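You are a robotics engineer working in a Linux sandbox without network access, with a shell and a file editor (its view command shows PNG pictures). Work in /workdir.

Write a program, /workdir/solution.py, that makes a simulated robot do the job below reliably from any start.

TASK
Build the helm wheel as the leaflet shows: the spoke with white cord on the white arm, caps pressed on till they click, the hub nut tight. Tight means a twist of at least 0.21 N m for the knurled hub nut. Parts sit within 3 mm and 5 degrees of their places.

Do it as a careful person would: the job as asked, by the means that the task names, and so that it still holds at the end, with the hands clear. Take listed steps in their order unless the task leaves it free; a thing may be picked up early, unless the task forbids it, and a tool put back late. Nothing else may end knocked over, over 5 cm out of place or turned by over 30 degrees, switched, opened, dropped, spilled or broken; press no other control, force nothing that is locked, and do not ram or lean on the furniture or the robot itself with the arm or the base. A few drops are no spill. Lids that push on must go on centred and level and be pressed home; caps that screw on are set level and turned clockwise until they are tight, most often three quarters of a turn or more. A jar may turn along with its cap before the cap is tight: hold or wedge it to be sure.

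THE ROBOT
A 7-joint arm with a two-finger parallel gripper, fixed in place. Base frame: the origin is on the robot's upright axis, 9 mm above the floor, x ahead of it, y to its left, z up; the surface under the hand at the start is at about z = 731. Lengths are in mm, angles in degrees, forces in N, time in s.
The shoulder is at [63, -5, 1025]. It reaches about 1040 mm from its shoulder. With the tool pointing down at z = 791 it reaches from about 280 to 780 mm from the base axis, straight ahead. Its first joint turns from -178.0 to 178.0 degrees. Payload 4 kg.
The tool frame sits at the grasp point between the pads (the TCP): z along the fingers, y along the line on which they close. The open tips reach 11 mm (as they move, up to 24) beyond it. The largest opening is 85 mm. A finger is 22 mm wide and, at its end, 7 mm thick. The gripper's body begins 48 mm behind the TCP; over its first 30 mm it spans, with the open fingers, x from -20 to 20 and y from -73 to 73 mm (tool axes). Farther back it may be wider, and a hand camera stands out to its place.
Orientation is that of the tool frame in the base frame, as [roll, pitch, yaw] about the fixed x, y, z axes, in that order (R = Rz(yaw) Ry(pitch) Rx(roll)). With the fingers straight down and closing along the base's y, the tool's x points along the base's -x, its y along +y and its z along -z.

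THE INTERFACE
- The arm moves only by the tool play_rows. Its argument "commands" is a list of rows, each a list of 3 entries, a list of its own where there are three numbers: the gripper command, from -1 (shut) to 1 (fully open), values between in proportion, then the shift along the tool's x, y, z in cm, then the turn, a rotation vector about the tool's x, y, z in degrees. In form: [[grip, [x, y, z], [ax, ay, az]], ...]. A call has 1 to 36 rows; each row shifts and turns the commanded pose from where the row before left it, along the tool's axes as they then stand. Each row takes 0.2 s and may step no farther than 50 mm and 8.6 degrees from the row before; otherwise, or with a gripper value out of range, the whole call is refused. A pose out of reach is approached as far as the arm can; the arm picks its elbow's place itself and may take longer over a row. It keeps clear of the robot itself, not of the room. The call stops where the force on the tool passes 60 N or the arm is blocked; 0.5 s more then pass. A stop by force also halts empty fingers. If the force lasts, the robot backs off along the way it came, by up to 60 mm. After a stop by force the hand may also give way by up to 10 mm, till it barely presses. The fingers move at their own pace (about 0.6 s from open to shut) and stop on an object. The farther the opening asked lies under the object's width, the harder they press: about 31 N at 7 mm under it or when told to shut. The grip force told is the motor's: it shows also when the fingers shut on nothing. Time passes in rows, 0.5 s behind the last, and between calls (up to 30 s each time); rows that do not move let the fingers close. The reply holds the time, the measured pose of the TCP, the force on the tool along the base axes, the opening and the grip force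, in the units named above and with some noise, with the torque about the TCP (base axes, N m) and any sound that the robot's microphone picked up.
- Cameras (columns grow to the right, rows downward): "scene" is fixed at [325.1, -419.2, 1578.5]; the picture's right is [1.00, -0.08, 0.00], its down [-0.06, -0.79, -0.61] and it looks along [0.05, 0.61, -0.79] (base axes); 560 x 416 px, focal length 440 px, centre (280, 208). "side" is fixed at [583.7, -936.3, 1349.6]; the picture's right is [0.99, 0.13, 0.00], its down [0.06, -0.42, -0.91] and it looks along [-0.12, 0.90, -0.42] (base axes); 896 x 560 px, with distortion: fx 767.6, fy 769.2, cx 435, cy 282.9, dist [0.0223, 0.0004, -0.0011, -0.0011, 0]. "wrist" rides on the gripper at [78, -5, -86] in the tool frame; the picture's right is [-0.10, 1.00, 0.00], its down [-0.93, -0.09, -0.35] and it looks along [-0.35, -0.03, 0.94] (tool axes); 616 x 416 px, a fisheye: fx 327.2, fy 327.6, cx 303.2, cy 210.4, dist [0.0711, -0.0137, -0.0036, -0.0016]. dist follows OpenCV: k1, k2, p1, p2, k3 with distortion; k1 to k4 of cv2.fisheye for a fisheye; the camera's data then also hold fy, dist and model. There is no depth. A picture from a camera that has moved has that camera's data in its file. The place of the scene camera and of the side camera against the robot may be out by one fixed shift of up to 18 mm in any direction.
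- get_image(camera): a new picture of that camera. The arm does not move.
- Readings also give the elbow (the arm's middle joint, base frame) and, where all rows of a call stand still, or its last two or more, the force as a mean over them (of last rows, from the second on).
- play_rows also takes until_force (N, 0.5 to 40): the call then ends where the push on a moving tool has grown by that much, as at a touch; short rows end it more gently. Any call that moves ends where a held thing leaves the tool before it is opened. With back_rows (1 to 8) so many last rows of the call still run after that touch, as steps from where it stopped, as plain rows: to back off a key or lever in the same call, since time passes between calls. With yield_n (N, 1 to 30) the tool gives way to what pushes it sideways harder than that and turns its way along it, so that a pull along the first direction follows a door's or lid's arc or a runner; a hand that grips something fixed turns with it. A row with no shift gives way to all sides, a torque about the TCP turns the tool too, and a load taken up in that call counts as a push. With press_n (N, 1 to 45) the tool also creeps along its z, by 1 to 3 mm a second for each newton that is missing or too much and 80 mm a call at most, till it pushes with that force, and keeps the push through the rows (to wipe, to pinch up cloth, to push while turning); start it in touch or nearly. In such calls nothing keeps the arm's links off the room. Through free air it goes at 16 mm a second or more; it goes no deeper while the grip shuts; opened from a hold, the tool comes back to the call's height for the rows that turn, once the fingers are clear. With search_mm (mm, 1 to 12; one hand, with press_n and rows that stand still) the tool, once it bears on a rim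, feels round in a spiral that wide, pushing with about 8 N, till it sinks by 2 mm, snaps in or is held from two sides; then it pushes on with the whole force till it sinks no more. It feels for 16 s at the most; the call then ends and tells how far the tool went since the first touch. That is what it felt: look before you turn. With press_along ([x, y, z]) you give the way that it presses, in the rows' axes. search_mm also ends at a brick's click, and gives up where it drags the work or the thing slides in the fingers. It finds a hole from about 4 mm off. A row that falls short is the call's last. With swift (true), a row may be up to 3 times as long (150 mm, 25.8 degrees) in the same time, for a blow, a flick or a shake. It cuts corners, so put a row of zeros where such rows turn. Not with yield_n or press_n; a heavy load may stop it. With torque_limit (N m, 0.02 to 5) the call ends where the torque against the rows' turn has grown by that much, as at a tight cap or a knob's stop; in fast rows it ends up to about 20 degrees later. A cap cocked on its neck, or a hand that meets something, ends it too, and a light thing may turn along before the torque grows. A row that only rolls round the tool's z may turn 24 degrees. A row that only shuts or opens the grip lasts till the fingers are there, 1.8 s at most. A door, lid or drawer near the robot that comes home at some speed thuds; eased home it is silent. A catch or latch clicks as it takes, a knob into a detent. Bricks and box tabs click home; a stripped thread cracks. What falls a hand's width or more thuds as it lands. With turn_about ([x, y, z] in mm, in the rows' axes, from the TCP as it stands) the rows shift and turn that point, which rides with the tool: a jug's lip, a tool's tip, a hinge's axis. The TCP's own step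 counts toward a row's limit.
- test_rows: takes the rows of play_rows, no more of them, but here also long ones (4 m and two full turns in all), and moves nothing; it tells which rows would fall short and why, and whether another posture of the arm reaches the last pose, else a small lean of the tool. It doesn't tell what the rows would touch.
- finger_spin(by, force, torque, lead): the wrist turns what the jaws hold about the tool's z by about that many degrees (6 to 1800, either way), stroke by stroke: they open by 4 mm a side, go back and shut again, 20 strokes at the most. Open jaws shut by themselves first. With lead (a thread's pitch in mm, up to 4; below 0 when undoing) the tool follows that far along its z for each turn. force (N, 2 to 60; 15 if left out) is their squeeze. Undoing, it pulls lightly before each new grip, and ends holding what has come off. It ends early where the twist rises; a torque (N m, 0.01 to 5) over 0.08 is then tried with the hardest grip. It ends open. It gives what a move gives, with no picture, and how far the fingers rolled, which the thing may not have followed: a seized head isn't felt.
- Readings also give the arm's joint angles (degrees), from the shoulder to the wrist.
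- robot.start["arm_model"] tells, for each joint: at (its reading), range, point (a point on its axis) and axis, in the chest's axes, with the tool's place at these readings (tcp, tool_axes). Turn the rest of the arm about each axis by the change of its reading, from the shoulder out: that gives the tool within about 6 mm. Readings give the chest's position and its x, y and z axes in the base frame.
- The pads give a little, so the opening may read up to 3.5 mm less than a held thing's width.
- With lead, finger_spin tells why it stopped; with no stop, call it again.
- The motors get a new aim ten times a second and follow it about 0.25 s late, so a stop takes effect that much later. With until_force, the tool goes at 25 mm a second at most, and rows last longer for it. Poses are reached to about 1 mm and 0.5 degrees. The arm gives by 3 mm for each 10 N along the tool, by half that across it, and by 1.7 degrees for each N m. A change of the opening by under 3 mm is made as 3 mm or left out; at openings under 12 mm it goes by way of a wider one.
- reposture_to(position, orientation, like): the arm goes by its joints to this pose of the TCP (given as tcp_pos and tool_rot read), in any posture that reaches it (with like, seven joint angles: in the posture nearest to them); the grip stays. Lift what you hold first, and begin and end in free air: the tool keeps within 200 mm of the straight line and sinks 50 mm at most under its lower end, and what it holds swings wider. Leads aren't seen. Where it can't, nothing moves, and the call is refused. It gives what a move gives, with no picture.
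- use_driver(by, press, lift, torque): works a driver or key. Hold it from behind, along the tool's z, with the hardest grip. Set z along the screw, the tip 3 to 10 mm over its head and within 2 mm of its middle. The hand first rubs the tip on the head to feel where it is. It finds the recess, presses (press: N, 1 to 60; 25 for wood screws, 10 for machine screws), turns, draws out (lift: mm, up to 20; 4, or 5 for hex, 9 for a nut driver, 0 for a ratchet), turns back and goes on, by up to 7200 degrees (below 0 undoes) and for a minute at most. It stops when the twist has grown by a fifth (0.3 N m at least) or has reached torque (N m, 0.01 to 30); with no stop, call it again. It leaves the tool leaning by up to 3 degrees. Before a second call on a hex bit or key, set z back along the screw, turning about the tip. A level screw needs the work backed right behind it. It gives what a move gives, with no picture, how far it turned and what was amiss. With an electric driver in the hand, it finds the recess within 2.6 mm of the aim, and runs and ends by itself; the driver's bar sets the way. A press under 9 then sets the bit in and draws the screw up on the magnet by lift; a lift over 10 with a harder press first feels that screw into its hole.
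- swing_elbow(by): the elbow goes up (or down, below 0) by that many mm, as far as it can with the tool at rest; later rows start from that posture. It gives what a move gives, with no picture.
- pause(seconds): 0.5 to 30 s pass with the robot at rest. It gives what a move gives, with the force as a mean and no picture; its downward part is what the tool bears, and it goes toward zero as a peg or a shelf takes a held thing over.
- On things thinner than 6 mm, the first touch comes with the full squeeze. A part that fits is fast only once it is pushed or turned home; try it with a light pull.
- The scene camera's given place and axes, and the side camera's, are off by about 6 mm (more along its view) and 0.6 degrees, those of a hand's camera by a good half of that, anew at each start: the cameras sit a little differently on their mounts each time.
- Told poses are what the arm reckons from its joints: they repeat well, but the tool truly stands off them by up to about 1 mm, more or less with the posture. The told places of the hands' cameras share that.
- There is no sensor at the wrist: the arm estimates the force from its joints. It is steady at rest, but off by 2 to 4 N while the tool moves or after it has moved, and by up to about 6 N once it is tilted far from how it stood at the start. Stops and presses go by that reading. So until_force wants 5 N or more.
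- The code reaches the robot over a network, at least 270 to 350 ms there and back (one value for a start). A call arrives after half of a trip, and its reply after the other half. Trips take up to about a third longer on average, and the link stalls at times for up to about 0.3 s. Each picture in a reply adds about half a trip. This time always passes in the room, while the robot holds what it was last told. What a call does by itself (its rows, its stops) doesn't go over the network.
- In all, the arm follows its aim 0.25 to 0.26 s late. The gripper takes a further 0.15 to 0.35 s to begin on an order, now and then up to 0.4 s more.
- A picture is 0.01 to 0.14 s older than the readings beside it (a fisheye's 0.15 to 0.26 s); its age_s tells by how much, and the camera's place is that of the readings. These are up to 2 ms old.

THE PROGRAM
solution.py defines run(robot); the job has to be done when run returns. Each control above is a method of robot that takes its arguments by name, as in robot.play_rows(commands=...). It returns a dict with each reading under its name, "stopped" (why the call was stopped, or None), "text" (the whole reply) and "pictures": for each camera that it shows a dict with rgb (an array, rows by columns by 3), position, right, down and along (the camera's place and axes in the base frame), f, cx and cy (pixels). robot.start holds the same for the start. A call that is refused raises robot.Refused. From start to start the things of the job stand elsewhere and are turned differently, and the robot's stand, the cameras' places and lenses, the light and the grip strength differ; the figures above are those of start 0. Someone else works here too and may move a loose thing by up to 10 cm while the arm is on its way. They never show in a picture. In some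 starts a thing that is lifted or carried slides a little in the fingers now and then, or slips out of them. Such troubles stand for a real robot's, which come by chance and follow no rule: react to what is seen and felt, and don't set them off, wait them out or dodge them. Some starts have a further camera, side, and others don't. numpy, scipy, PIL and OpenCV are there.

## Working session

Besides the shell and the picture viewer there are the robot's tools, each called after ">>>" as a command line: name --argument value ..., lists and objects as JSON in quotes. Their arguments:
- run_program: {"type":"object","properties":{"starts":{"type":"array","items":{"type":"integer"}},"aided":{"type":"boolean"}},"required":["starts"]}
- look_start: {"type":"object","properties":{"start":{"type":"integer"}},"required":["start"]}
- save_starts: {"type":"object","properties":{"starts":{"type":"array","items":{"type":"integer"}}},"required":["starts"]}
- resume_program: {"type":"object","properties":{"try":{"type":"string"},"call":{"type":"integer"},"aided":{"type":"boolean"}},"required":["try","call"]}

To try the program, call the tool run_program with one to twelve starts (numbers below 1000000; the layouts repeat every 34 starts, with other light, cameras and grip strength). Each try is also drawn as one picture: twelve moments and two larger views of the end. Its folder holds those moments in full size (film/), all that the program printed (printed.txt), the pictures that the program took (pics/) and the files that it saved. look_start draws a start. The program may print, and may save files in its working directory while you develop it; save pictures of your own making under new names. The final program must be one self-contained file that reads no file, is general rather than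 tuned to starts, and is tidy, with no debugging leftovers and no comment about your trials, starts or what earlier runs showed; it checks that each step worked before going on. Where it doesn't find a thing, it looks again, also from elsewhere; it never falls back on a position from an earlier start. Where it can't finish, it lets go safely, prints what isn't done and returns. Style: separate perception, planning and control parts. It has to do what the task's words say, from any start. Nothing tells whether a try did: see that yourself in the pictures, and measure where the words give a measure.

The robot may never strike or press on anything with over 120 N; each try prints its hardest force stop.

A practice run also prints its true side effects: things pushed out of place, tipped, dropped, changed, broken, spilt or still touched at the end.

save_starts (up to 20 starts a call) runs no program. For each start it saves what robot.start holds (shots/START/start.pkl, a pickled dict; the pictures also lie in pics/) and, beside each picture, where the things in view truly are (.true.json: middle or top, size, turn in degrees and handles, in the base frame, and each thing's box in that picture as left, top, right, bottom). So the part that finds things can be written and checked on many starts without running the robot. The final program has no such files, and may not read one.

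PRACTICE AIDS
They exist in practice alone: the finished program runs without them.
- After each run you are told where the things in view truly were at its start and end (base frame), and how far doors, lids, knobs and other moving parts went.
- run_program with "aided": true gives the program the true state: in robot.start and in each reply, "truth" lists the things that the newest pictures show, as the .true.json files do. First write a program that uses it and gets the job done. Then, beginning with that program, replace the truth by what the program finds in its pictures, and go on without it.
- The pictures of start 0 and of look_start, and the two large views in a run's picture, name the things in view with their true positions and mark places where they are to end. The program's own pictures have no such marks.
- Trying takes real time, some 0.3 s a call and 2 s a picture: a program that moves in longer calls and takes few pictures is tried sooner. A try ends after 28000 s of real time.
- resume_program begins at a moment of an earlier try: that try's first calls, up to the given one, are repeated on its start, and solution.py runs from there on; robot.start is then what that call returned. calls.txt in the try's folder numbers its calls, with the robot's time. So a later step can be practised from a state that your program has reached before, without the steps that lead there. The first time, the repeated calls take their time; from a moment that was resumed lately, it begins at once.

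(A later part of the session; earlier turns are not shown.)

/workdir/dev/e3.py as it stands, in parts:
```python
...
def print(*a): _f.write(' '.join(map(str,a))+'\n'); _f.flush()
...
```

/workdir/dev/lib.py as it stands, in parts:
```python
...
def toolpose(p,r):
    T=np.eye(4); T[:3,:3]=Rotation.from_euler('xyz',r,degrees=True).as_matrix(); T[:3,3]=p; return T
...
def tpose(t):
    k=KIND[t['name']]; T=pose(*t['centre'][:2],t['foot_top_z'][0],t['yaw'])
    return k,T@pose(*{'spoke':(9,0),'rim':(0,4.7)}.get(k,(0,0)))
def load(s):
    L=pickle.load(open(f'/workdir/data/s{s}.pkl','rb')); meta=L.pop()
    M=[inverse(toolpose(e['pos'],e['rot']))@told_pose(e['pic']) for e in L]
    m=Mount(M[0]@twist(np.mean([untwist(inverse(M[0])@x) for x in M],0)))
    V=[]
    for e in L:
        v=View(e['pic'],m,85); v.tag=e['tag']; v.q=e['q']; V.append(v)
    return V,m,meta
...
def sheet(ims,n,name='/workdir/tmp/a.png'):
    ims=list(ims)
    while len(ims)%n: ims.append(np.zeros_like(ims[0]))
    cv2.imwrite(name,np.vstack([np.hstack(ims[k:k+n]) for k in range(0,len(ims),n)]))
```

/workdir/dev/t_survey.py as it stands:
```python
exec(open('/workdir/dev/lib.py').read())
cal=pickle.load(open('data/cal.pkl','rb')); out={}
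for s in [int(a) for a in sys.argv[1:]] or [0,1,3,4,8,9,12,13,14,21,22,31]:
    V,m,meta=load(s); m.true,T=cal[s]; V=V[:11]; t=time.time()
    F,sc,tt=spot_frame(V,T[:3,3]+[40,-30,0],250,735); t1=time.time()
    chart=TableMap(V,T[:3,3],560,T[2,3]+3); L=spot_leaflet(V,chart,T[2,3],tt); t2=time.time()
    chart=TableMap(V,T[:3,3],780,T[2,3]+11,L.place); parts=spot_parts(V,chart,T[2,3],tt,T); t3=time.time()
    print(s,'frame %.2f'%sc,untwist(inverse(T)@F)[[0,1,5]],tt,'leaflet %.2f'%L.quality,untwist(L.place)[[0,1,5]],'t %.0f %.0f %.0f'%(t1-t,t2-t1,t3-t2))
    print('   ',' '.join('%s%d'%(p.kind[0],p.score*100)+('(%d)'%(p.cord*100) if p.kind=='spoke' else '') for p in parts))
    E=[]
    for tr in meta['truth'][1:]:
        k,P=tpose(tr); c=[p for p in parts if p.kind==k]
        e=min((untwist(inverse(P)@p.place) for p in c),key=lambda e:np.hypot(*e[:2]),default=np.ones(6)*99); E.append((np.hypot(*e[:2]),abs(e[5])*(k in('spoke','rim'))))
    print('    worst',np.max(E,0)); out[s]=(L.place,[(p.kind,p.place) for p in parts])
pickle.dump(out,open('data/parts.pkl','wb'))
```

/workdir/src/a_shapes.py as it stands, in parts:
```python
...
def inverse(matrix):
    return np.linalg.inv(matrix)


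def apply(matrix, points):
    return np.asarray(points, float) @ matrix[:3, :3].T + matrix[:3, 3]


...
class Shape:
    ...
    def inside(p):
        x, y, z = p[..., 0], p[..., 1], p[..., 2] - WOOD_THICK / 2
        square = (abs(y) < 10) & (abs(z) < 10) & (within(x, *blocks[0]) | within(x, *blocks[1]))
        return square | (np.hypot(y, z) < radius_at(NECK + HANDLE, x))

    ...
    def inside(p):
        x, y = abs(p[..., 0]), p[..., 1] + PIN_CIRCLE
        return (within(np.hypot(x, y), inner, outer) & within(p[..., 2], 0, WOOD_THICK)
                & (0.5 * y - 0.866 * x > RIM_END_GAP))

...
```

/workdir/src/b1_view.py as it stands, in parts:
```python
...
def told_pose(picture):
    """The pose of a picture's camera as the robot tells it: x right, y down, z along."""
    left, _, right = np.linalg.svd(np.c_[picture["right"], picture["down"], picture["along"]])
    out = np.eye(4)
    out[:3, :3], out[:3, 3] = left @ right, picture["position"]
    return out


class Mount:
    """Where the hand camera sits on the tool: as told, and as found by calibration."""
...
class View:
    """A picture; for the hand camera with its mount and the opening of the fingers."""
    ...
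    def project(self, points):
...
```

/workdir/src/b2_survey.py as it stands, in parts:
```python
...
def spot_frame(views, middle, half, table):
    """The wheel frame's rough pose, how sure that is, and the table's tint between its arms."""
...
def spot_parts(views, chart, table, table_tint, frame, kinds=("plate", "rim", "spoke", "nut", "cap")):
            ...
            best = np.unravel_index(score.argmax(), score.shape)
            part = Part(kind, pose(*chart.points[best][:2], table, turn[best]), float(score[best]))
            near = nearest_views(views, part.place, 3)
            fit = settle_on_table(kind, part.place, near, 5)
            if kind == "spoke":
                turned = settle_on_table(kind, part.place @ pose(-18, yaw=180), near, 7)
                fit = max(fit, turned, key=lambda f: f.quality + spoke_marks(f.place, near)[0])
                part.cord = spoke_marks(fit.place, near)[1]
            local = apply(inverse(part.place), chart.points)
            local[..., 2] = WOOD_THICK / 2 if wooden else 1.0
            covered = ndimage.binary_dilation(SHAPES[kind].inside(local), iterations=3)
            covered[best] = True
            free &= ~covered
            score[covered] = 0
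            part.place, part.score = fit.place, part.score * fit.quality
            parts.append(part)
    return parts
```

```bash
cd /workdir && cat dev/t_cal.py dev/base.py dev/xarm.py dev/e3.py
```

```text
exec(open('/workdir/dev/lib.py').read())
out={}
for s in STARTS:
    V,m,meta=load(s); k,T=tpose(meta['truth'][0]); t=time.time()
    vs=[v for v in V if v.tag=='frame']
    fits=[fit_shape(SHAPES['frame'],T,[v],[9,9,9,2,2,3],[8,8,6,0,0,0]) for v in vs]
    fits=[fit_shape(SHAPES['frame'],f.place,[v],[9,9,9,2,2,3]) for v,f in zip(vs,fits)]
    rel=[inverse(v.camera)@f.place for v,f in zip(vs,fits)]
    def res(x):
        F=inverse(T@pose(*x[6:]))
        return np.concatenate([untwist(F@v.tool@m.told@twist(x[:6])@r)/[.3,.3,.3,.1,.1,.1] for v,r in zip(vs,rel)]+[x[:6]/[3,3,4,.3,.3,.3]])
    r=least_squares(res,np.zeros(10)); e=r.fun[:-6].reshape(-1,6)*[.3,.3,.3,.1,.1,.1]
    print(s,'q',np.array([f.quality for f in fits]),r.x,'rms',e.std(0),'%.1fs'%(time.time()-t))
    out[s]=(m.told@twist(r.x[:6]),T@pose(*r.x[6:]))
    if s in(1,22): cv2.imwrite(f'/workdir/tmp/f{s}.png',draw(vs[1],[(SHAPES['frame'],fits[1].place)],3,(900,900)))
pickle.dump(out,open('/workdir/data/cal.pkl','wb'))
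sheet([cv2.imread(f'/workdir/tmp/f{s}.png') for s in (1,22)],2)
import numpy as np, cv2, pickle, json, time
from scipy.spatial.transform import Rotation as Rot
def rpy(a): return Rot.from_euler('xyz',a,degrees=True).as_matrix()
def down(yaw): return rpy([180,0,yaw])
class Cam:
    def __init__(s,p):
        s.C=np.array(p['position'],float); R=np.array([p['right'],p['down'],p['along']],float)
        u,_,vt=np.linalg.svd(R); s.R=u@vt
        s.K=np.array([[p['f'],0,p['cx']],[0,p.get('fy',p['f']),p['cy']],[0,0,1.]]); s.model=p.get('model'); s.d=np.array(p.get('dist',[0,0,0,0,0]),float)
    def proj(s,P):
        P=np.asarray(P,float); q=(P-s.C)@s.R.T
        if s.model=='fisheye':
            r=np.hypot(q[...,0],q[...,1]); t=np.arctan2(r,q[...,2]); t2=t*t
            td=t*(1+t2*(s.d[0]+t2*(s.d[1]+t2*(s.d[2]+t2*s.d[3])))); k=td/np.maximum(r,1e-9)
            x,y=q[...,0]*k,q[...,1]*k
        else:
            x,y=q[...,0]/q[...,2],q[...,1]/q[...,2]; r2=x*x+y*y; k1,k2,p1,p2,k3=s.d
            g=1+r2*(k1+r2*(k2+r2*k3)); x,y=x*g+2*p1*x*y+p2*(r2+2*x*x),y*g+p1*(r2+2*y*y)+2*p2*x*y
        return np.stack([x*s.K[0,0]+s.K[0,2],y*s.K[1,1]+s.K[1,2]],-1)
    def ray(s,uv):
        uv=np.asarray(uv,float).reshape(-1,1,2)
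        n=(cv2.fisheye.undistortPoints(uv,s.K,s.d) if s.model=='fisheye' else cv2.undistortPoints(uv,s.K,s.d)).reshape(-1,2)
        d=np.c_[n,np.ones(len(n))]@s.R
        return d/np.linalg.norm(d,axis=1,keepdims=True)
    def onz(s,uv,z):
        d=s.ray(uv); return s.C+d*((z-s.C[2])/d[:,2])[:,None]
def tri(obs):
    A=np.zeros((3,3));b=np.zeros(3)
    for c,uv in obs:
        d=c.ray(uv)[0];M=np.eye(3)-np.outer(d,d);A+=M;b+=M@c.C
    return np.linalg.solve(A,b)
def ortho(cam,rgb,c,yaw,z,hx,hy,res,grid=10):
    xs=np.arange(-hx,hx+1e-6,res); ys=np.arange(hy,-hy-1e-6,-res); X,Y=np.meshgrid(xs,ys); a=np.radians(yaw)
    P=np.stack([c[0]+X*np.cos(a)-Y*np.sin(a),c[1]+X*np.sin(a)+Y*np.cos(a),np.full_like(X,z)],-1)
    uv=cam.proj(P).astype(np.float32); im=cv2.remap(rgb[...,::-1].copy(),uv[...,0],uv[...,1],cv2.INTER_CUBIC)
    if grid:
        for x in range(-int(hx//grid)*grid,int(hx)+1,grid):
            for y in range(-int(hy//grid)*grid,int(hy)+1,grid):
                cv2.circle(im,(int(round((x+hx)/res)),int(round((hy-y)/res))),1,(0,0,255) if x%50==0 or y%50==0 else (0,255,0),-1)
    return im
class X:
    def __init__(s,robot):
        s.r=robot; s.last=robot.start; s.g=1.0; s.log=[]; s.sync()
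    def sync(s):
        s.p=np.array(s.last['tcp_pos'],float); s.R=rpy(s.last['tool_rot'])
    def call(s,name,**k):
        t=time.time(); r=getattr(s.r,name)(**k)
        if 'tcp_pos' in r: s.last=r
        print(name,'%.1fs'%(time.time()-t),list(r.get('pictures',{})),'|',' ; '.join(l for l in r['text'].split('\n') if not l.startswith(('chest','elbow'))))
        return r
    def rows(s,p,R,step=45,astep=8):
        p=np.array(p,float); rv=Rot.from_matrix(s.R.T@R).as_rotvec(degrees=True)
        n=max(1,int(np.ceil(max(np.linalg.norm(p-s.p)/step,np.linalg.norm(rv)/astep))))
        d=(p-s.p)/n; out=[]
        for i in range(n):
            out.append([s.g,(s.R.T@d/10).tolist(),(rv/n).tolist()]); s.R=s.R@Rot.from_rotvec(rv/n,degrees=True).as_matrix()
        s.p=p; return out
    def go(s,p,R=None,step=45,sync=True,**k):
        if sync: s.sync()
        R=s.R if R is None else R
        print('GO',np.round(p,2),np.round(Rot.from_matrix(R).as_euler('xyz',degrees=True),2))
        rows=s.rows(p,R,step)
        for i in range(0,len(rows),36): r=s.call('play_rows',commands=rows[i:i+36],**k)
        return r
    def grip(s,mm):
        s.g=float(np.clip(mm/42.5-1,-1,1)); return s.call('play_rows',commands=[[s.g,[0,0,0],[0,0,0]]])
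    def pic(s,tag,cam='wrist'):
        r=s.call('get_image',camera=cam); s.log.append(dict(tag=tag,pic=r['pictures'][cam],pos=s.last['tcp_pos'],rot=s.last['tool_rot'],q=s.last['joint angles'],truth=r.get('truth'))); return r
    def save(s): pickle.dump(s.log,open('log.pkl','wb'))
_f=open('out.txt','w')
def print(*a): _f.write(' '.join(map(str,a))+'\n'); _f.flush()
def run(robot):
    x=X(robot); T=robot.start['truth']; fr=[t for t in T if t['name']=='wheel frame'][0]; z0=fr['foot_top_z'][0]
    S=np.array([60.,0]); c=np.array(fr['centre'][:2]); az0=np.degrees(np.arctan2(*(c-S)[::-1]))
    u=lambda a:np.array([np.cos(np.radians(a)),np.sin(np.radians(a))])
    azof=lambda p:np.degrees(np.arctan2(p[1],p[0]-60))
    def look(tag):
        x.call('pause',seconds=1.0); x.pic(tag)
    az=azof(x.p); H=z0+320
    x.go([*x.p[:2],H]); x.go([*x.p[:2],H],down((180+az)/2)); x.go([*x.p[:2],H],down(az))
    tilt=Rot.from_euler('y',20,degrees=True).as_matrix()
    for r,a in [(400,44),(400,16),(400,-12),(400,-40),(400,-68),(640,-66),(640,-44),(640,-22),(640,0),(640,22),(640,44)]:
        x.go([*(S+r*u(az0+a)),H],down(az0+a)@tilt); look('survey')
    x.go([*c,H],down(az0))
    for d,h,t in [(0,170,0),(90,110,0),(0,110,15),(-90,130,0),(-150,100,0)]:
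        x.go([*c,z0+h],down(az0+d)@Rot.from_euler('y',t,degrees=True).as_matrix()); look('frame')
    print('== TEST')
    for yaw in (0,70):
        P=np.array([*(c+u(az0+yaw+180)*100),z0+100]); R=down(az0+yaw)
        x.go(P,R)
        for k in range(5): x.go(P,R)
        x.call('pause',seconds=.5)
        x.go(P-[0,0,30],R,step=3); x.go(P-[0,0,30],R); x.go(P,R,step=3)
    print('== SMALL')
    for d in (0,0,.03,.03,.03,.03,-.03,-.03,-.03,-.03,.1,.1,-.1,-.1): x.call('play_rows',commands=[[1,[d,0,0],[0,0,0]]])
    print('== END')
    x.go([*c,H],down(az0))
    seen=set()
    for t in T[1:]:
        p=np.array(t['centre'][:2])
        if t['name'] in seen or np.linalg.norm(p-S)>(560 if abs(azof(p)-az0)<35 else 690): continue
        seen.add(t['name']); a=azof(p); yaw=a+(t['yaw']-a+90)%180-90
        q=S+u(a)*min(np.linalg.norm(p-S),560)
        x.go([*q,H],down(yaw)); x.go([*p,z0+70],down(yaw)); look(t['name']); x.go([*q,H],down(a))
    x.log.append(dict(tag='meta',truth=T,start={k:v for k,v in robot.start.items()}))
    x.save()
```

View /workdir/start0/pics/000_side.png

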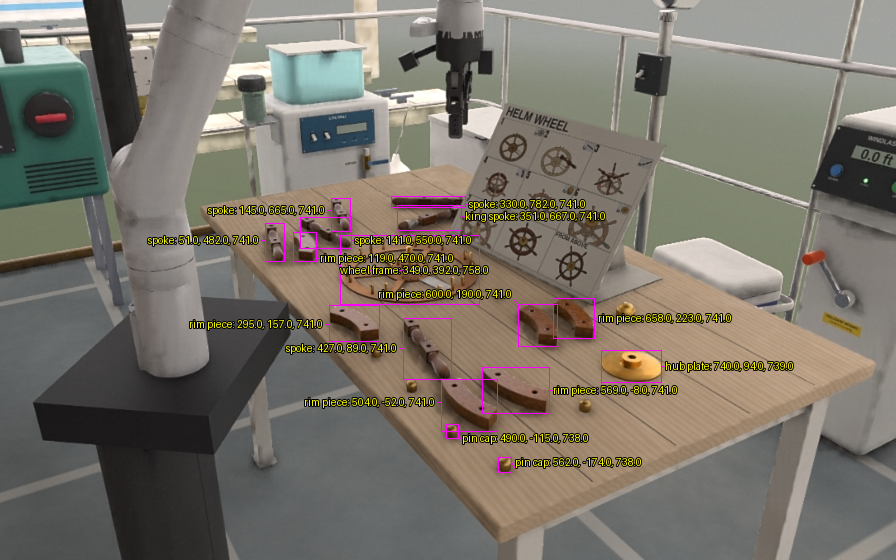

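View /workdir/start0/pics/000_scene.png

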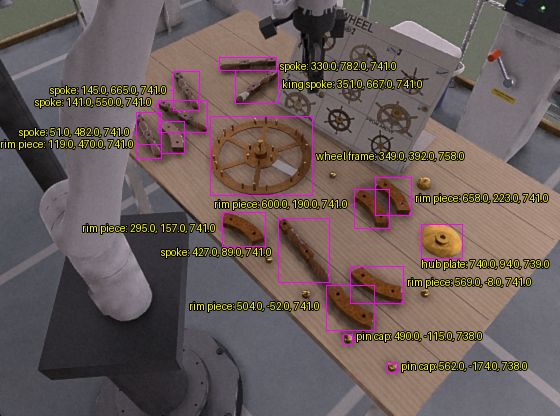

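```bash
cd /workdir && cat start0/pics/000_scene.true.json 2>/dev/null | head -c 5000; ls start0/pics shots/0 shots/0/pics; python3 -c "
import pickle
s=pickle.load(open('shots/0/start.pkl','rb'))
for k,v in s.items():
    if k!='pictures': print(k,':',v)
"
```

```text
shots/0:
pics
start.pkl

shots/0/pics:
000_scene.json
000_scene.png
000_scene.true.json
000_side.json
000_side.png
000_side.true.json
000_wrist.json
000_wrist.png
000_wrist.true.json

start0/pics:
000_scene.json
000_scene.png
000_side.json
000_side.png
000_wrist.json
000_wrist.png
stopped : None
text : time_s: 0.0
tcp_pos: [450.2, 303.5, 1041.6]
tool_rot: [-180.0, 0.0, 179.9]
ft_force: [0.0, 0.0, 0.0]
moment: [0.0, 0.0, 0.0]
finger_gap: 85.1
grasp_force: 0.0
joint angles: [32.0, 26.5, -9.5, 73.2, 4.3, 80.7, 138.7]
elbow: [220.7, 93.9, 1401.9]
chest position: [-0.1, -0.0, 1024.9]
chest axes: [[1.0, -0.0004, 0.0], [0.0004, 1.0, 0.0], [0.0, 0.0, 1.0]]
time_s : 0.0
tcp_pos : [450.2, 303.5, 1041.6]
tool_rot : [-180.0, 0.0, 179.9]
ft_force : [0.0, 0.0, 0.0]
moment : [0.0, 0.0, 0.0]
finger_gap : 85.1
grasp_force : 0.0
joint angles : [32.0, 26.5, -9.5, 73.2, 4.3, 80.7, 138.7]
elbow : [220.7, 93.9, 1401.9]
chest position : [-0.1, -0.0, 1024.9]
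chest axes : [[1.0, -0.0004, 0.0], [0.0004, 1.0, 0.0], [0.0, 0.0, 1.0]]
arm_model : {'at': [32.0, 26.48, -9.5, 73.19, 4.29, 80.7, 138.74], 'range': [[-175.0, 175.0], [-126.0, 126.0], [-175.0, 175.0], [2.0, 145.0], [-175.0, 175.0], [-117.0, 117.0], [-175.0, 175.0]], 'point': [[60.0, 0.0, -128.4], [62.8, -4.6, 0.0], [145.8, 39.7, 188.3], [221.2, 94.3, 377.1], [371.8, 234.6, 343.8], [450.3, 303.6, 326.6], [450.2, 303.6, 159.2]], 'axis': [[0.0, 0.0, 1.0], [-0.5299, 0.8481, 0.0], [-0.3781, -0.2362, -0.8951], [-0.6479, 0.7582, 0.0736], [-0.7424, -0.6501, 0.162], [-0.6588, 0.7523, -0.0002], [0.0002, 0.0004, 1.0]], 'slides': [False, False, False, False, False, False, False], 'tcp': [450.1, 303.6, 17.1], 'tool_axes': [[-1.0, 0.001, 0.0002], [0.001, 1.0, -0.0004], [-0.0002, -0.0004, -1.0]]}
```

```bash
cd /workdir && python3 - <<'E'
s=open('src/b2_survey.py').read()
old=s[s.index("            local = apply(inverse(part.place), chart.points)"):]
new='''            part.place, part.score = fit.place, part.score * fit.quality
            if part.score < 0.48:
                cv2.circle(score, (int(best[1]), int(best[0])), 10 if wooden else 4, 0.0, -1)
                continue
            local = apply(inverse(part.place), chart.points)
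            local[..., 2] = WOOD_THICK / 2 if wooden else 1.0
            covered = ndimage.binary_dilation(SHAPES[kind].inside(local), iterations=3)
            covered[best] = True
            free &= ~covered
            score[covered] = 0
            parts.append(part)
    return parts
'''
open('src/b2_survey.py','w').write(s.replace(old,new))
E
(python3 dev/t_survey.py 0 1 3 4 8 9 > tmp/o1.txt 2>&1 &) ; python3 dev/t_survey.py 12 13 14 21 22 31 > tmp/o2.txt 2>&1; sleep 15; cat tmp/o1.txt tmp/o2.txt
```

```text
0 frame 0.86 [-1.3   1.52  0.37] [0.08 0.12] leaflet 0.78 [543.07 446.06 -46.66] t 1 6 17
    p94 r82 r77 r81 r81 r74 r81 s80(-4) s78(-2) s79(78) s79(14) s75(-13) s76(2) n94 c90 c96 c95 c85 c89 c87
    worst [1.33 0.56]
1 frame 0.83 [-0.    0.   -0.03] [0.09 0.13] leaflet 0.78 [489.13 570.1  -45.89] t 1 6 18
    p90 r77 r69 r76 r71 r76 r74 s78(-9) s76(-1) s75(0) s73(-1) s67(3) s66(63) n91 c90 c90 c90 c83 c84 c78
    worst [2.54 0.94]
3 frame 0.83 [-0.    0.   -0.38] [0.12 0.21] leaflet 0.80 [640.99 449.3  -47.42] t 1 7 20
    p92 r83 r76 r70 r78 r76 r72 s83(0) s78(10) s79(1) s81(-4) s85(81) s82(5) n89 c93 c88 c89 c92 c92 c90
    worst [2.14 0.65]
4 frame 0.86 [-0.    0.    0.39] [0.08 0.15] leaflet 0.79 [598.27 451.51 -49.84] t 1 6 19
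    p94 r81 r87 r71 r77 r82 r83 s80(6) s80(91) s83(-1) s78(0) s75(-3) s71(0) n92 c90 c92 c94 c95 c91 c89
    worst [1.42 0.36]
8 frame 0.87 [0.   0.   0.11] [0.03 0.02] leaflet 0.60 [623.51 487.61 -46.52] t 1 6 19
    p89 r86 r80 r80 r76 r76 r80 s80(-4) s84(-5) s82(5) s79(-1) s78(74) s73(2) n86 c79 c85 c82 c80 c90 c86
    worst [1.58 0.38]
9 frame 0.85 [ 0.   -0.    0.13] [-0.01  0.17] leaflet 0.67 [667.78 -17.6  -93.09] t 1 6 19
    p92 r78 r74 r75 r76 r75 r70 s76(6) s75(-5) s83(81) s82(2) s77(22) s78(8) n87 c94 c90 c87 c88 c92 c93
    worst [1.32 0.59]
12 frame 0.86 [0.02 2.   0.29] [0.04 0.15] leaflet 0.54 [661.99 -18.3  -90.58] t 1 6 19
    p95 r86 r87 r86 r90 r82 r82 s79(-2) s79(-8) s72(8) s76(82) s84(8) s78(2) n92 c95 c93 c91 c94 c96 c91
    worst [1.89 0.47]
13 frame 0.87 [-1.71  1.03  0.03] [0.09 0.11] leaflet 0.87 [409.41 623.64 -35.24] t 1 6 19
    p95 r82 r84 r80 r82 r72 r76 s82(19) s81(-1) s79(81) s81(10) s79(5) s78(6) n93 c95 c83 c86 c80 c92 c84
    worst [2.64 0.58]
14 frame 0.87 [ 0.   -0.   -0.26] [0.06 0.12] leaflet 0.85 [505.81 627.8  -40.91] t 1 6 19
    p90 r90 r88 r89 r87 r76 r73 s82(-3) s80(11) s83(6) s78(77) s76(-6) s71(3) n97 c96 c94 c87 c95 c94 c94
    worst [1.79 0.57]
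21 frame 0.87 [-0.    0.   -0.33] [0.15 0.29] leaflet 0.84 [506.15 599.65 -40.07] t 1 6 18
    p91 r83 r72 r73 r75 r72 r73 s79(0) s76(-7) s81(-2) s83(6) s81(66) s75(3) n94 c89 c92 c86 c92 c88 c87
    worst [2.1 0.7]
22 frame 0.87 [-0.    0.    0.63] [0.14 0.16] leaflet 0.85 [764.33 103.95 -77.12] t 1 6 19
    p91 r92 r86 r82 r86 r84 r82 s84(11) s81(6) s80(7) s85(0) s82(4) s83(79) n90 c89 c89 c90 c82 c82 c82 c56 c53
    worst [1.67 0.75]
31 frame 0.88 [0.   0.   0.37] [0.01 0.09] leaflet 0.77 [753.96  30.14 -90.49] t 1 6 19
    p95 r88 r73 r86 r74 r77 r69 s83(8) s82(86) s74(-9) s78(-8) s81(-6) s79(-4) n91 c91 c90 c80 c83 c81 c83
    worst [1.16 0.5 ]
```

```bash
cd /workdir && python3 -c "
import json
t=json.load(open('shots/9/pics/000_scene.true.json'))
print(type(t))
for x in (t if isinstance(t,list) else t.get('things',t))[:4]: print(x)
"; ls runs | tail -3; ls runs/$(ls runs | tail -1); head -c 2500 runs/$(ls runs | tail -1)/out.txt
```

```text
<class 'dict'>
{'name': 'wheel frame', 'centre': [386.0, 69.0, 759.0], 'size': [267.0, 263.0, 54.0], 'yaw': 178.0, 'tilt': 0, 'foot_top_z': [732.0, 786.0], 'box': [156, 166, 258, 231]}
{'name': 'king spoke', 'centre': [729.0, 349.0, 742.0], 'size': [178.0, 20.0, 20.0], 'yaw': -50.0, 'tilt': 0, 'foot_top_z': [732.0, 752.0], 'box': [245, 116, 294, 131]}
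{'name': 'spoke', 'centre': [708.0, -364.0, 742.0], 'size': [178.0, 20.0, 20.0], 'yaw': -100.0, 'tilt': 0, 'foot_top_z': [732.0, 752.0], 'box': [387, 224, 431, 276]}
{'name': 'spoke', 'centre': [375.0, 347.0, 742.0], 'size': [178.0, 20.0, 20.0], 'yaw': -95.0, 'tilt': 0, 'foot_top_z': [732.0, 752.0], 'box': [156, 135, 177, 167]}
006_start32
006_start4
006_start9
calls.txt
film
film.png
out.txt
pics
printed.txt
solution.py
GO [ 467.1  118.7 1052. ] [180.   0. 180.]
play_rows 0.6s [] | time_s: 1.1 ; tcp_pos: [467.2, 118.4, 1052.5] ; tool_rot: [180.0, 0.1, -180.0] ; ft_force: [2.1, -1.3, -1.4] ; moment: [0.04, 0.26, -0.24] ; finger_gap: 85.1 ; grasp_force: 0.0 ; joint angles: [-18.9, 23.8, -52.3, 85.0, 18.9, 80.5, 145.8] ; joints allow a turn about the tool's z of: [340.0, -70.0]
GO [ 467.1  118.7 1052. ] [180.     0.    98.13]
play_rows 1.5s [] | time_s: 4.1 ; tcp_pos: [467.1, 118.6, 1052.0] ; tool_rot: [-179.7, -0.1, 98.1] ; ft_force: [3.2, -0.6, -2.8] ; moment: [-0.05, 0.47, 0.02] ; finger_gap: 85.1 ; grasp_force: 0.0 ; joint angles: [-7.3, 19.5, -33.0, 85.1, 10.5, 78.9, 71.9] ; joints allow a turn about the tool's z of: [260.0, -150.0]
GO [ 467.1  118.7 1052. ] [180.     0.    16.26]
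play_rows 1.5s [] | time_s: 7.1 ; tcp_pos: [467.0, 118.2, 1052.7] ; tool_rot: [179.9, 0.0, 16.4] ; ft_force: [2.1, 0.0, -1.4] ; moment: [0.12, 0.21, 0.0] ; finger_gap: 85.1 ; grasp_force: 0.1 ; joint angles: [3.9, 17.1, -16.7, 85.7, 5.0, 77.9, -4.5] ; joints allow a turn about the tool's z of: [180.0, -230.0]
GO [ 283.96  331.42 1052.  ] [180.   -20.    55.95]
play_rows 1.9s [] | time_s: 10.1 ; tcp_pos: [285.3, 331.4, 1051.0] ; tool_rot: [179.8, -20.1, 55.8] ; ft_force: [1.9, -2.5, -2.9] ; moment: [0.48, 0.06, 0.27] ; finger_gap: 85.1 ; grasp_force: 0.1 ; joint angles: [20.7, 0.7, -35.0, 108.7, 0.7, 50.6, -0.3] ; joints allow a turn about the tool's z of: [170.0, -170.0]
pause 0.9s [] | time_s: 11.9 ; tcp_pos: [285.3, 331.4, 1050.8] ; tool_rot: [179.8, -20.1, 55.8] ; ft_force: [1.8, -2.7, -2.9] ; mean force: [1.84, -2.59, -2.95] ; moment: [0.5, 0.06, 0.27] ; finger_gap: 85.1 ; grasp_force: 0.0 ; joint angles: [20.8, 0.7, -35.0, 108.7, 0.7, 50.6, -0.3]
get_image 1.7s ['wrist'] | taken
GO [ 413.34  187.48 1052.  ] [180.   -20.    27.95]
play_rows 1.2s [] | time_s: 14.3 ; tcp_pos: [415.1, 186.5, 1051.9] ; tool_rot: [-179.6, -19.8, 27.8] ; ft_force: [3.4, -0.4, -2.8] ; moment: [-0.05, 0.41, 0.22] ; finger_gap: 85.1 ; grasp_force: 0.0 ; joint angles: [6.8, 0.5, -20.3, 108.6, -0.6, 51.2, 1.1] ; joints allow a turn about the tool's z of: [170.0, -170.0]
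pause 0.9s [] | time_s: 16.1 ; tcp_pos: [413.8, 187.7, 1051.5] ; tool_rot: [-179.9, -19.9, 28.1] ; ft_force: [2.2, -0.2, -3.6] ; mean force: [2.17, -0.3, -3.65] ; moment: [0.13, -0.01, -0.07] ; finger_gap: 85.1 ; grasp_force: 0.1 ; joint angles: [7.0, 0.3, -20.5, 108.9, -0.2, 50.9, 0.7]
get_image 1.3s ['wrist'] | taken
GO [ 4.600e+02 -3.400e-01  1.052
```

```bash
cd /workdir && cat > dev/t_start.py <<'E'
exec(open('/workdir/dev/lib.py').read())
import json
for s in range(34):
    st=pickle.load(open(f'shots/{s}/start.pkl','rb'))
    tr=None
    for c in st['pictures']:
        for t in json.load(open(f'shots/{s}/pics/000_{c}.true.json'))['things']:
            if t['name']=='wheel frame': tr=t
    k,T=tpose(tr); o=[]
    for c,p in st['pictures'].items():
        v=View(p) if c!='wrist' else View(p,Mount(inverse(toolpose(st['tcp_pos'],st['tool_rot']))@told_pose(p)),85)
        F,sc,tt=spot_frame([v],st['tcp_pos'],600,735)
        o.append('%s %.2f %4.0f'%(c,sc,np.hypot(*(F-T)[:2,3])))
    print(s,' | '.join(o),'  dz %.0f  dxy %.0f'%(st['tcp_pos'][2]-T[2,3],np.hypot(*(st['tcp_pos']-T[:3,3])[:2])))
E
python3 dev/t_start.py
```

```text
0 scene 0.80   14 | wrist 0.70    3 | side 0.61   12   dz 311  dxy 134
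1 scene 0.68   23 | wrist 0.73    6 | side 0.39   21   dz 243  dxy 145
2 scene 0.48   77 | wrist 0.74    9 | side 0.58   36   dz 270  dxy 101
3 scene 0.67   36 | wrist 0.78    6 | side 0.43   21   dz 309  dxy 160
4 scene 0.77   19 | wrist 0.65   17 | side 0.31   76   dz 253  dxy 206
5 scene 0.69   30 | wrist 0.31  496 | side 0.31   65   dz 286  dxy 344
6 scene 0.79    9 | wrist 0.74    6 | side 0.59   13   dz 275  dxy 172
7 scene 0.71   14 | wrist 0.81    4 | side 0.42   46   dz 278  dxy 106
8 scene 0.70   36 | wrist 0.72    7 | side 0.48   55   dz 274  dxy 72
9 scene 0.66   12 | wrist 0.71    2 | side 0.74    4   dz 293  dxy 95
10 scene 0.44   37 | wrist 0.27  607 | side 0.62   11   dz 328  dxy 139
11 scene 0.75    6 | wrist 0.76    5 | side 0.49    6   dz 256  dxy 181
12 scene 0.60   42 | wrist 0.66   11 | side 0.47   27   dz 257  dxy 149
13 scene 0.81   29 | wrist 0.41  482 | side 0.51   27   dz 250  dxy 365
14 scene 0.41   44 | wrist 0.33  547 | side 0.58   10   dz 266  dxy 517
15 scene 0.63   37 | wrist 0.75    9 | side 0.44   39   dz 264  dxy 64
16 scene 0.41   49 | wrist 0.82    5 | side 0.53   21   dz 341  dxy 215
17 scene 0.66   38 | wrist 0.82    3 | side 0.44   40   dz 340  dxy 134
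18 scene 0.79   14 | wrist 0.35  534 | side 0.51   35   dz 278  dxy 494
19 scene 0.68   33 | wrist 0.83    3 | side 0.40   20   dz 283  dxy 235
20 scene 0.68   25 | wrist 0.73    9 | side 0.33  432   dz 329  dxy 241
21 scene 0.77   13 | wrist 0.63    8 | side 0.44   56   dz 285  dxy 342
22 scene 0.58   33 | wrist 0.80    6 | side 0.48   18   dz 279  dxy 108
23 scene 0.74   14 | wrist 0.72    6 | side 0.60   19   dz 243  dxy 58
24 scene 0.72   32 | wrist 0.67    2 | side 0.40   77   dz 325  dxy 110
25 scene 0.84   15 | wrist 0.35   21 | side 0.45   19   dz 241  dxy 269
26 scene 0.64   51 | wrist 0.28  573 | side 0.54   28   dz 260  dxy 279
27 scene 0.61    2 | wrist 0.73    2 | side 0.54   36   dz 272  dxy 262
28 scene 0.73   19 | wrist 0.65    6 | side 0.40   54   dz 244  dxy 187
29 scene 0.69   20 | wrist 0.62   22 | side 0.58   38   dz 239  dxy 347
30 scene 0.64   25 | wrist 0.82    9 | side 0.68   10   dz 245  dxy 69
31 scene 0.70   47 | wrist 0.80    1 | side 0.60   33   dz 322  dxy 202
32 scene 0.62   56 | wrist 0.79    6 | side 0.60   21   dz 315  dxy 179
33 scene 0.67   13 | wrist 0.70   18 | side 0.26  495   dz 344  dxy 130
```

```bash
cd /workdir && cat > dev/t_box.py <<'E'
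exec(open('/workdir/dev/lib.py').read())
import itertools
B=[((40,-45,-130),(115,35,-65)),((-85,-35,-135),(-35,35,-65)),((-45,-45,-360),(45,45,-80)),((-20,-73,-78),(20,73,-48)),((-11,42.5,-27),(11,50,11)),((-11,-50,-27),(11,-42.5,11))]
ims=[]
for s,c in [(0,'side'),(9,'side'),(0,'scene'),(9,'scene'),(16,'scene'),(22,'scene'),(12,'side'),(22,'side'),(27,'side'),(18,'side'),(27,'scene')]:
    st=pickle.load(open(f'shots/{s}/start.pkl','rb'))
    if c not in st['pictures']: continue
    v=View(st['pictures'][c]); T=toolpose(st['tcp_pos'],st['tool_rot']); z=3
    im=cv2.resize(((v.rgb[...,::-1]/255.)**.6*255).astype(np.uint8),None,fx=z,fy=z,interpolation=cv2.INTER_CUBIC)
    for lo,hi in B:
        C=np.array(list(itertools.product(*zip(lo,hi)))); P=((v.project(apply(T,C))+.5)*z).astype(int)
        for i in range(8):
            for b in (1,2,4):
                if not i&b: cv2.line(im,tuple(P[i].tolist()),tuple(P[i|b].tolist()),(0,255,0),1)
    cc=v.project(apply(T,[0,0,-70]))*z
    ims.append(cv2.getRectSubPix(im,(440,440),(float(cc[0]),float(cc[1]))))
sheet(ims[:8],4)
E
python3 dev/t_box.py
```

```text
(no output)
```

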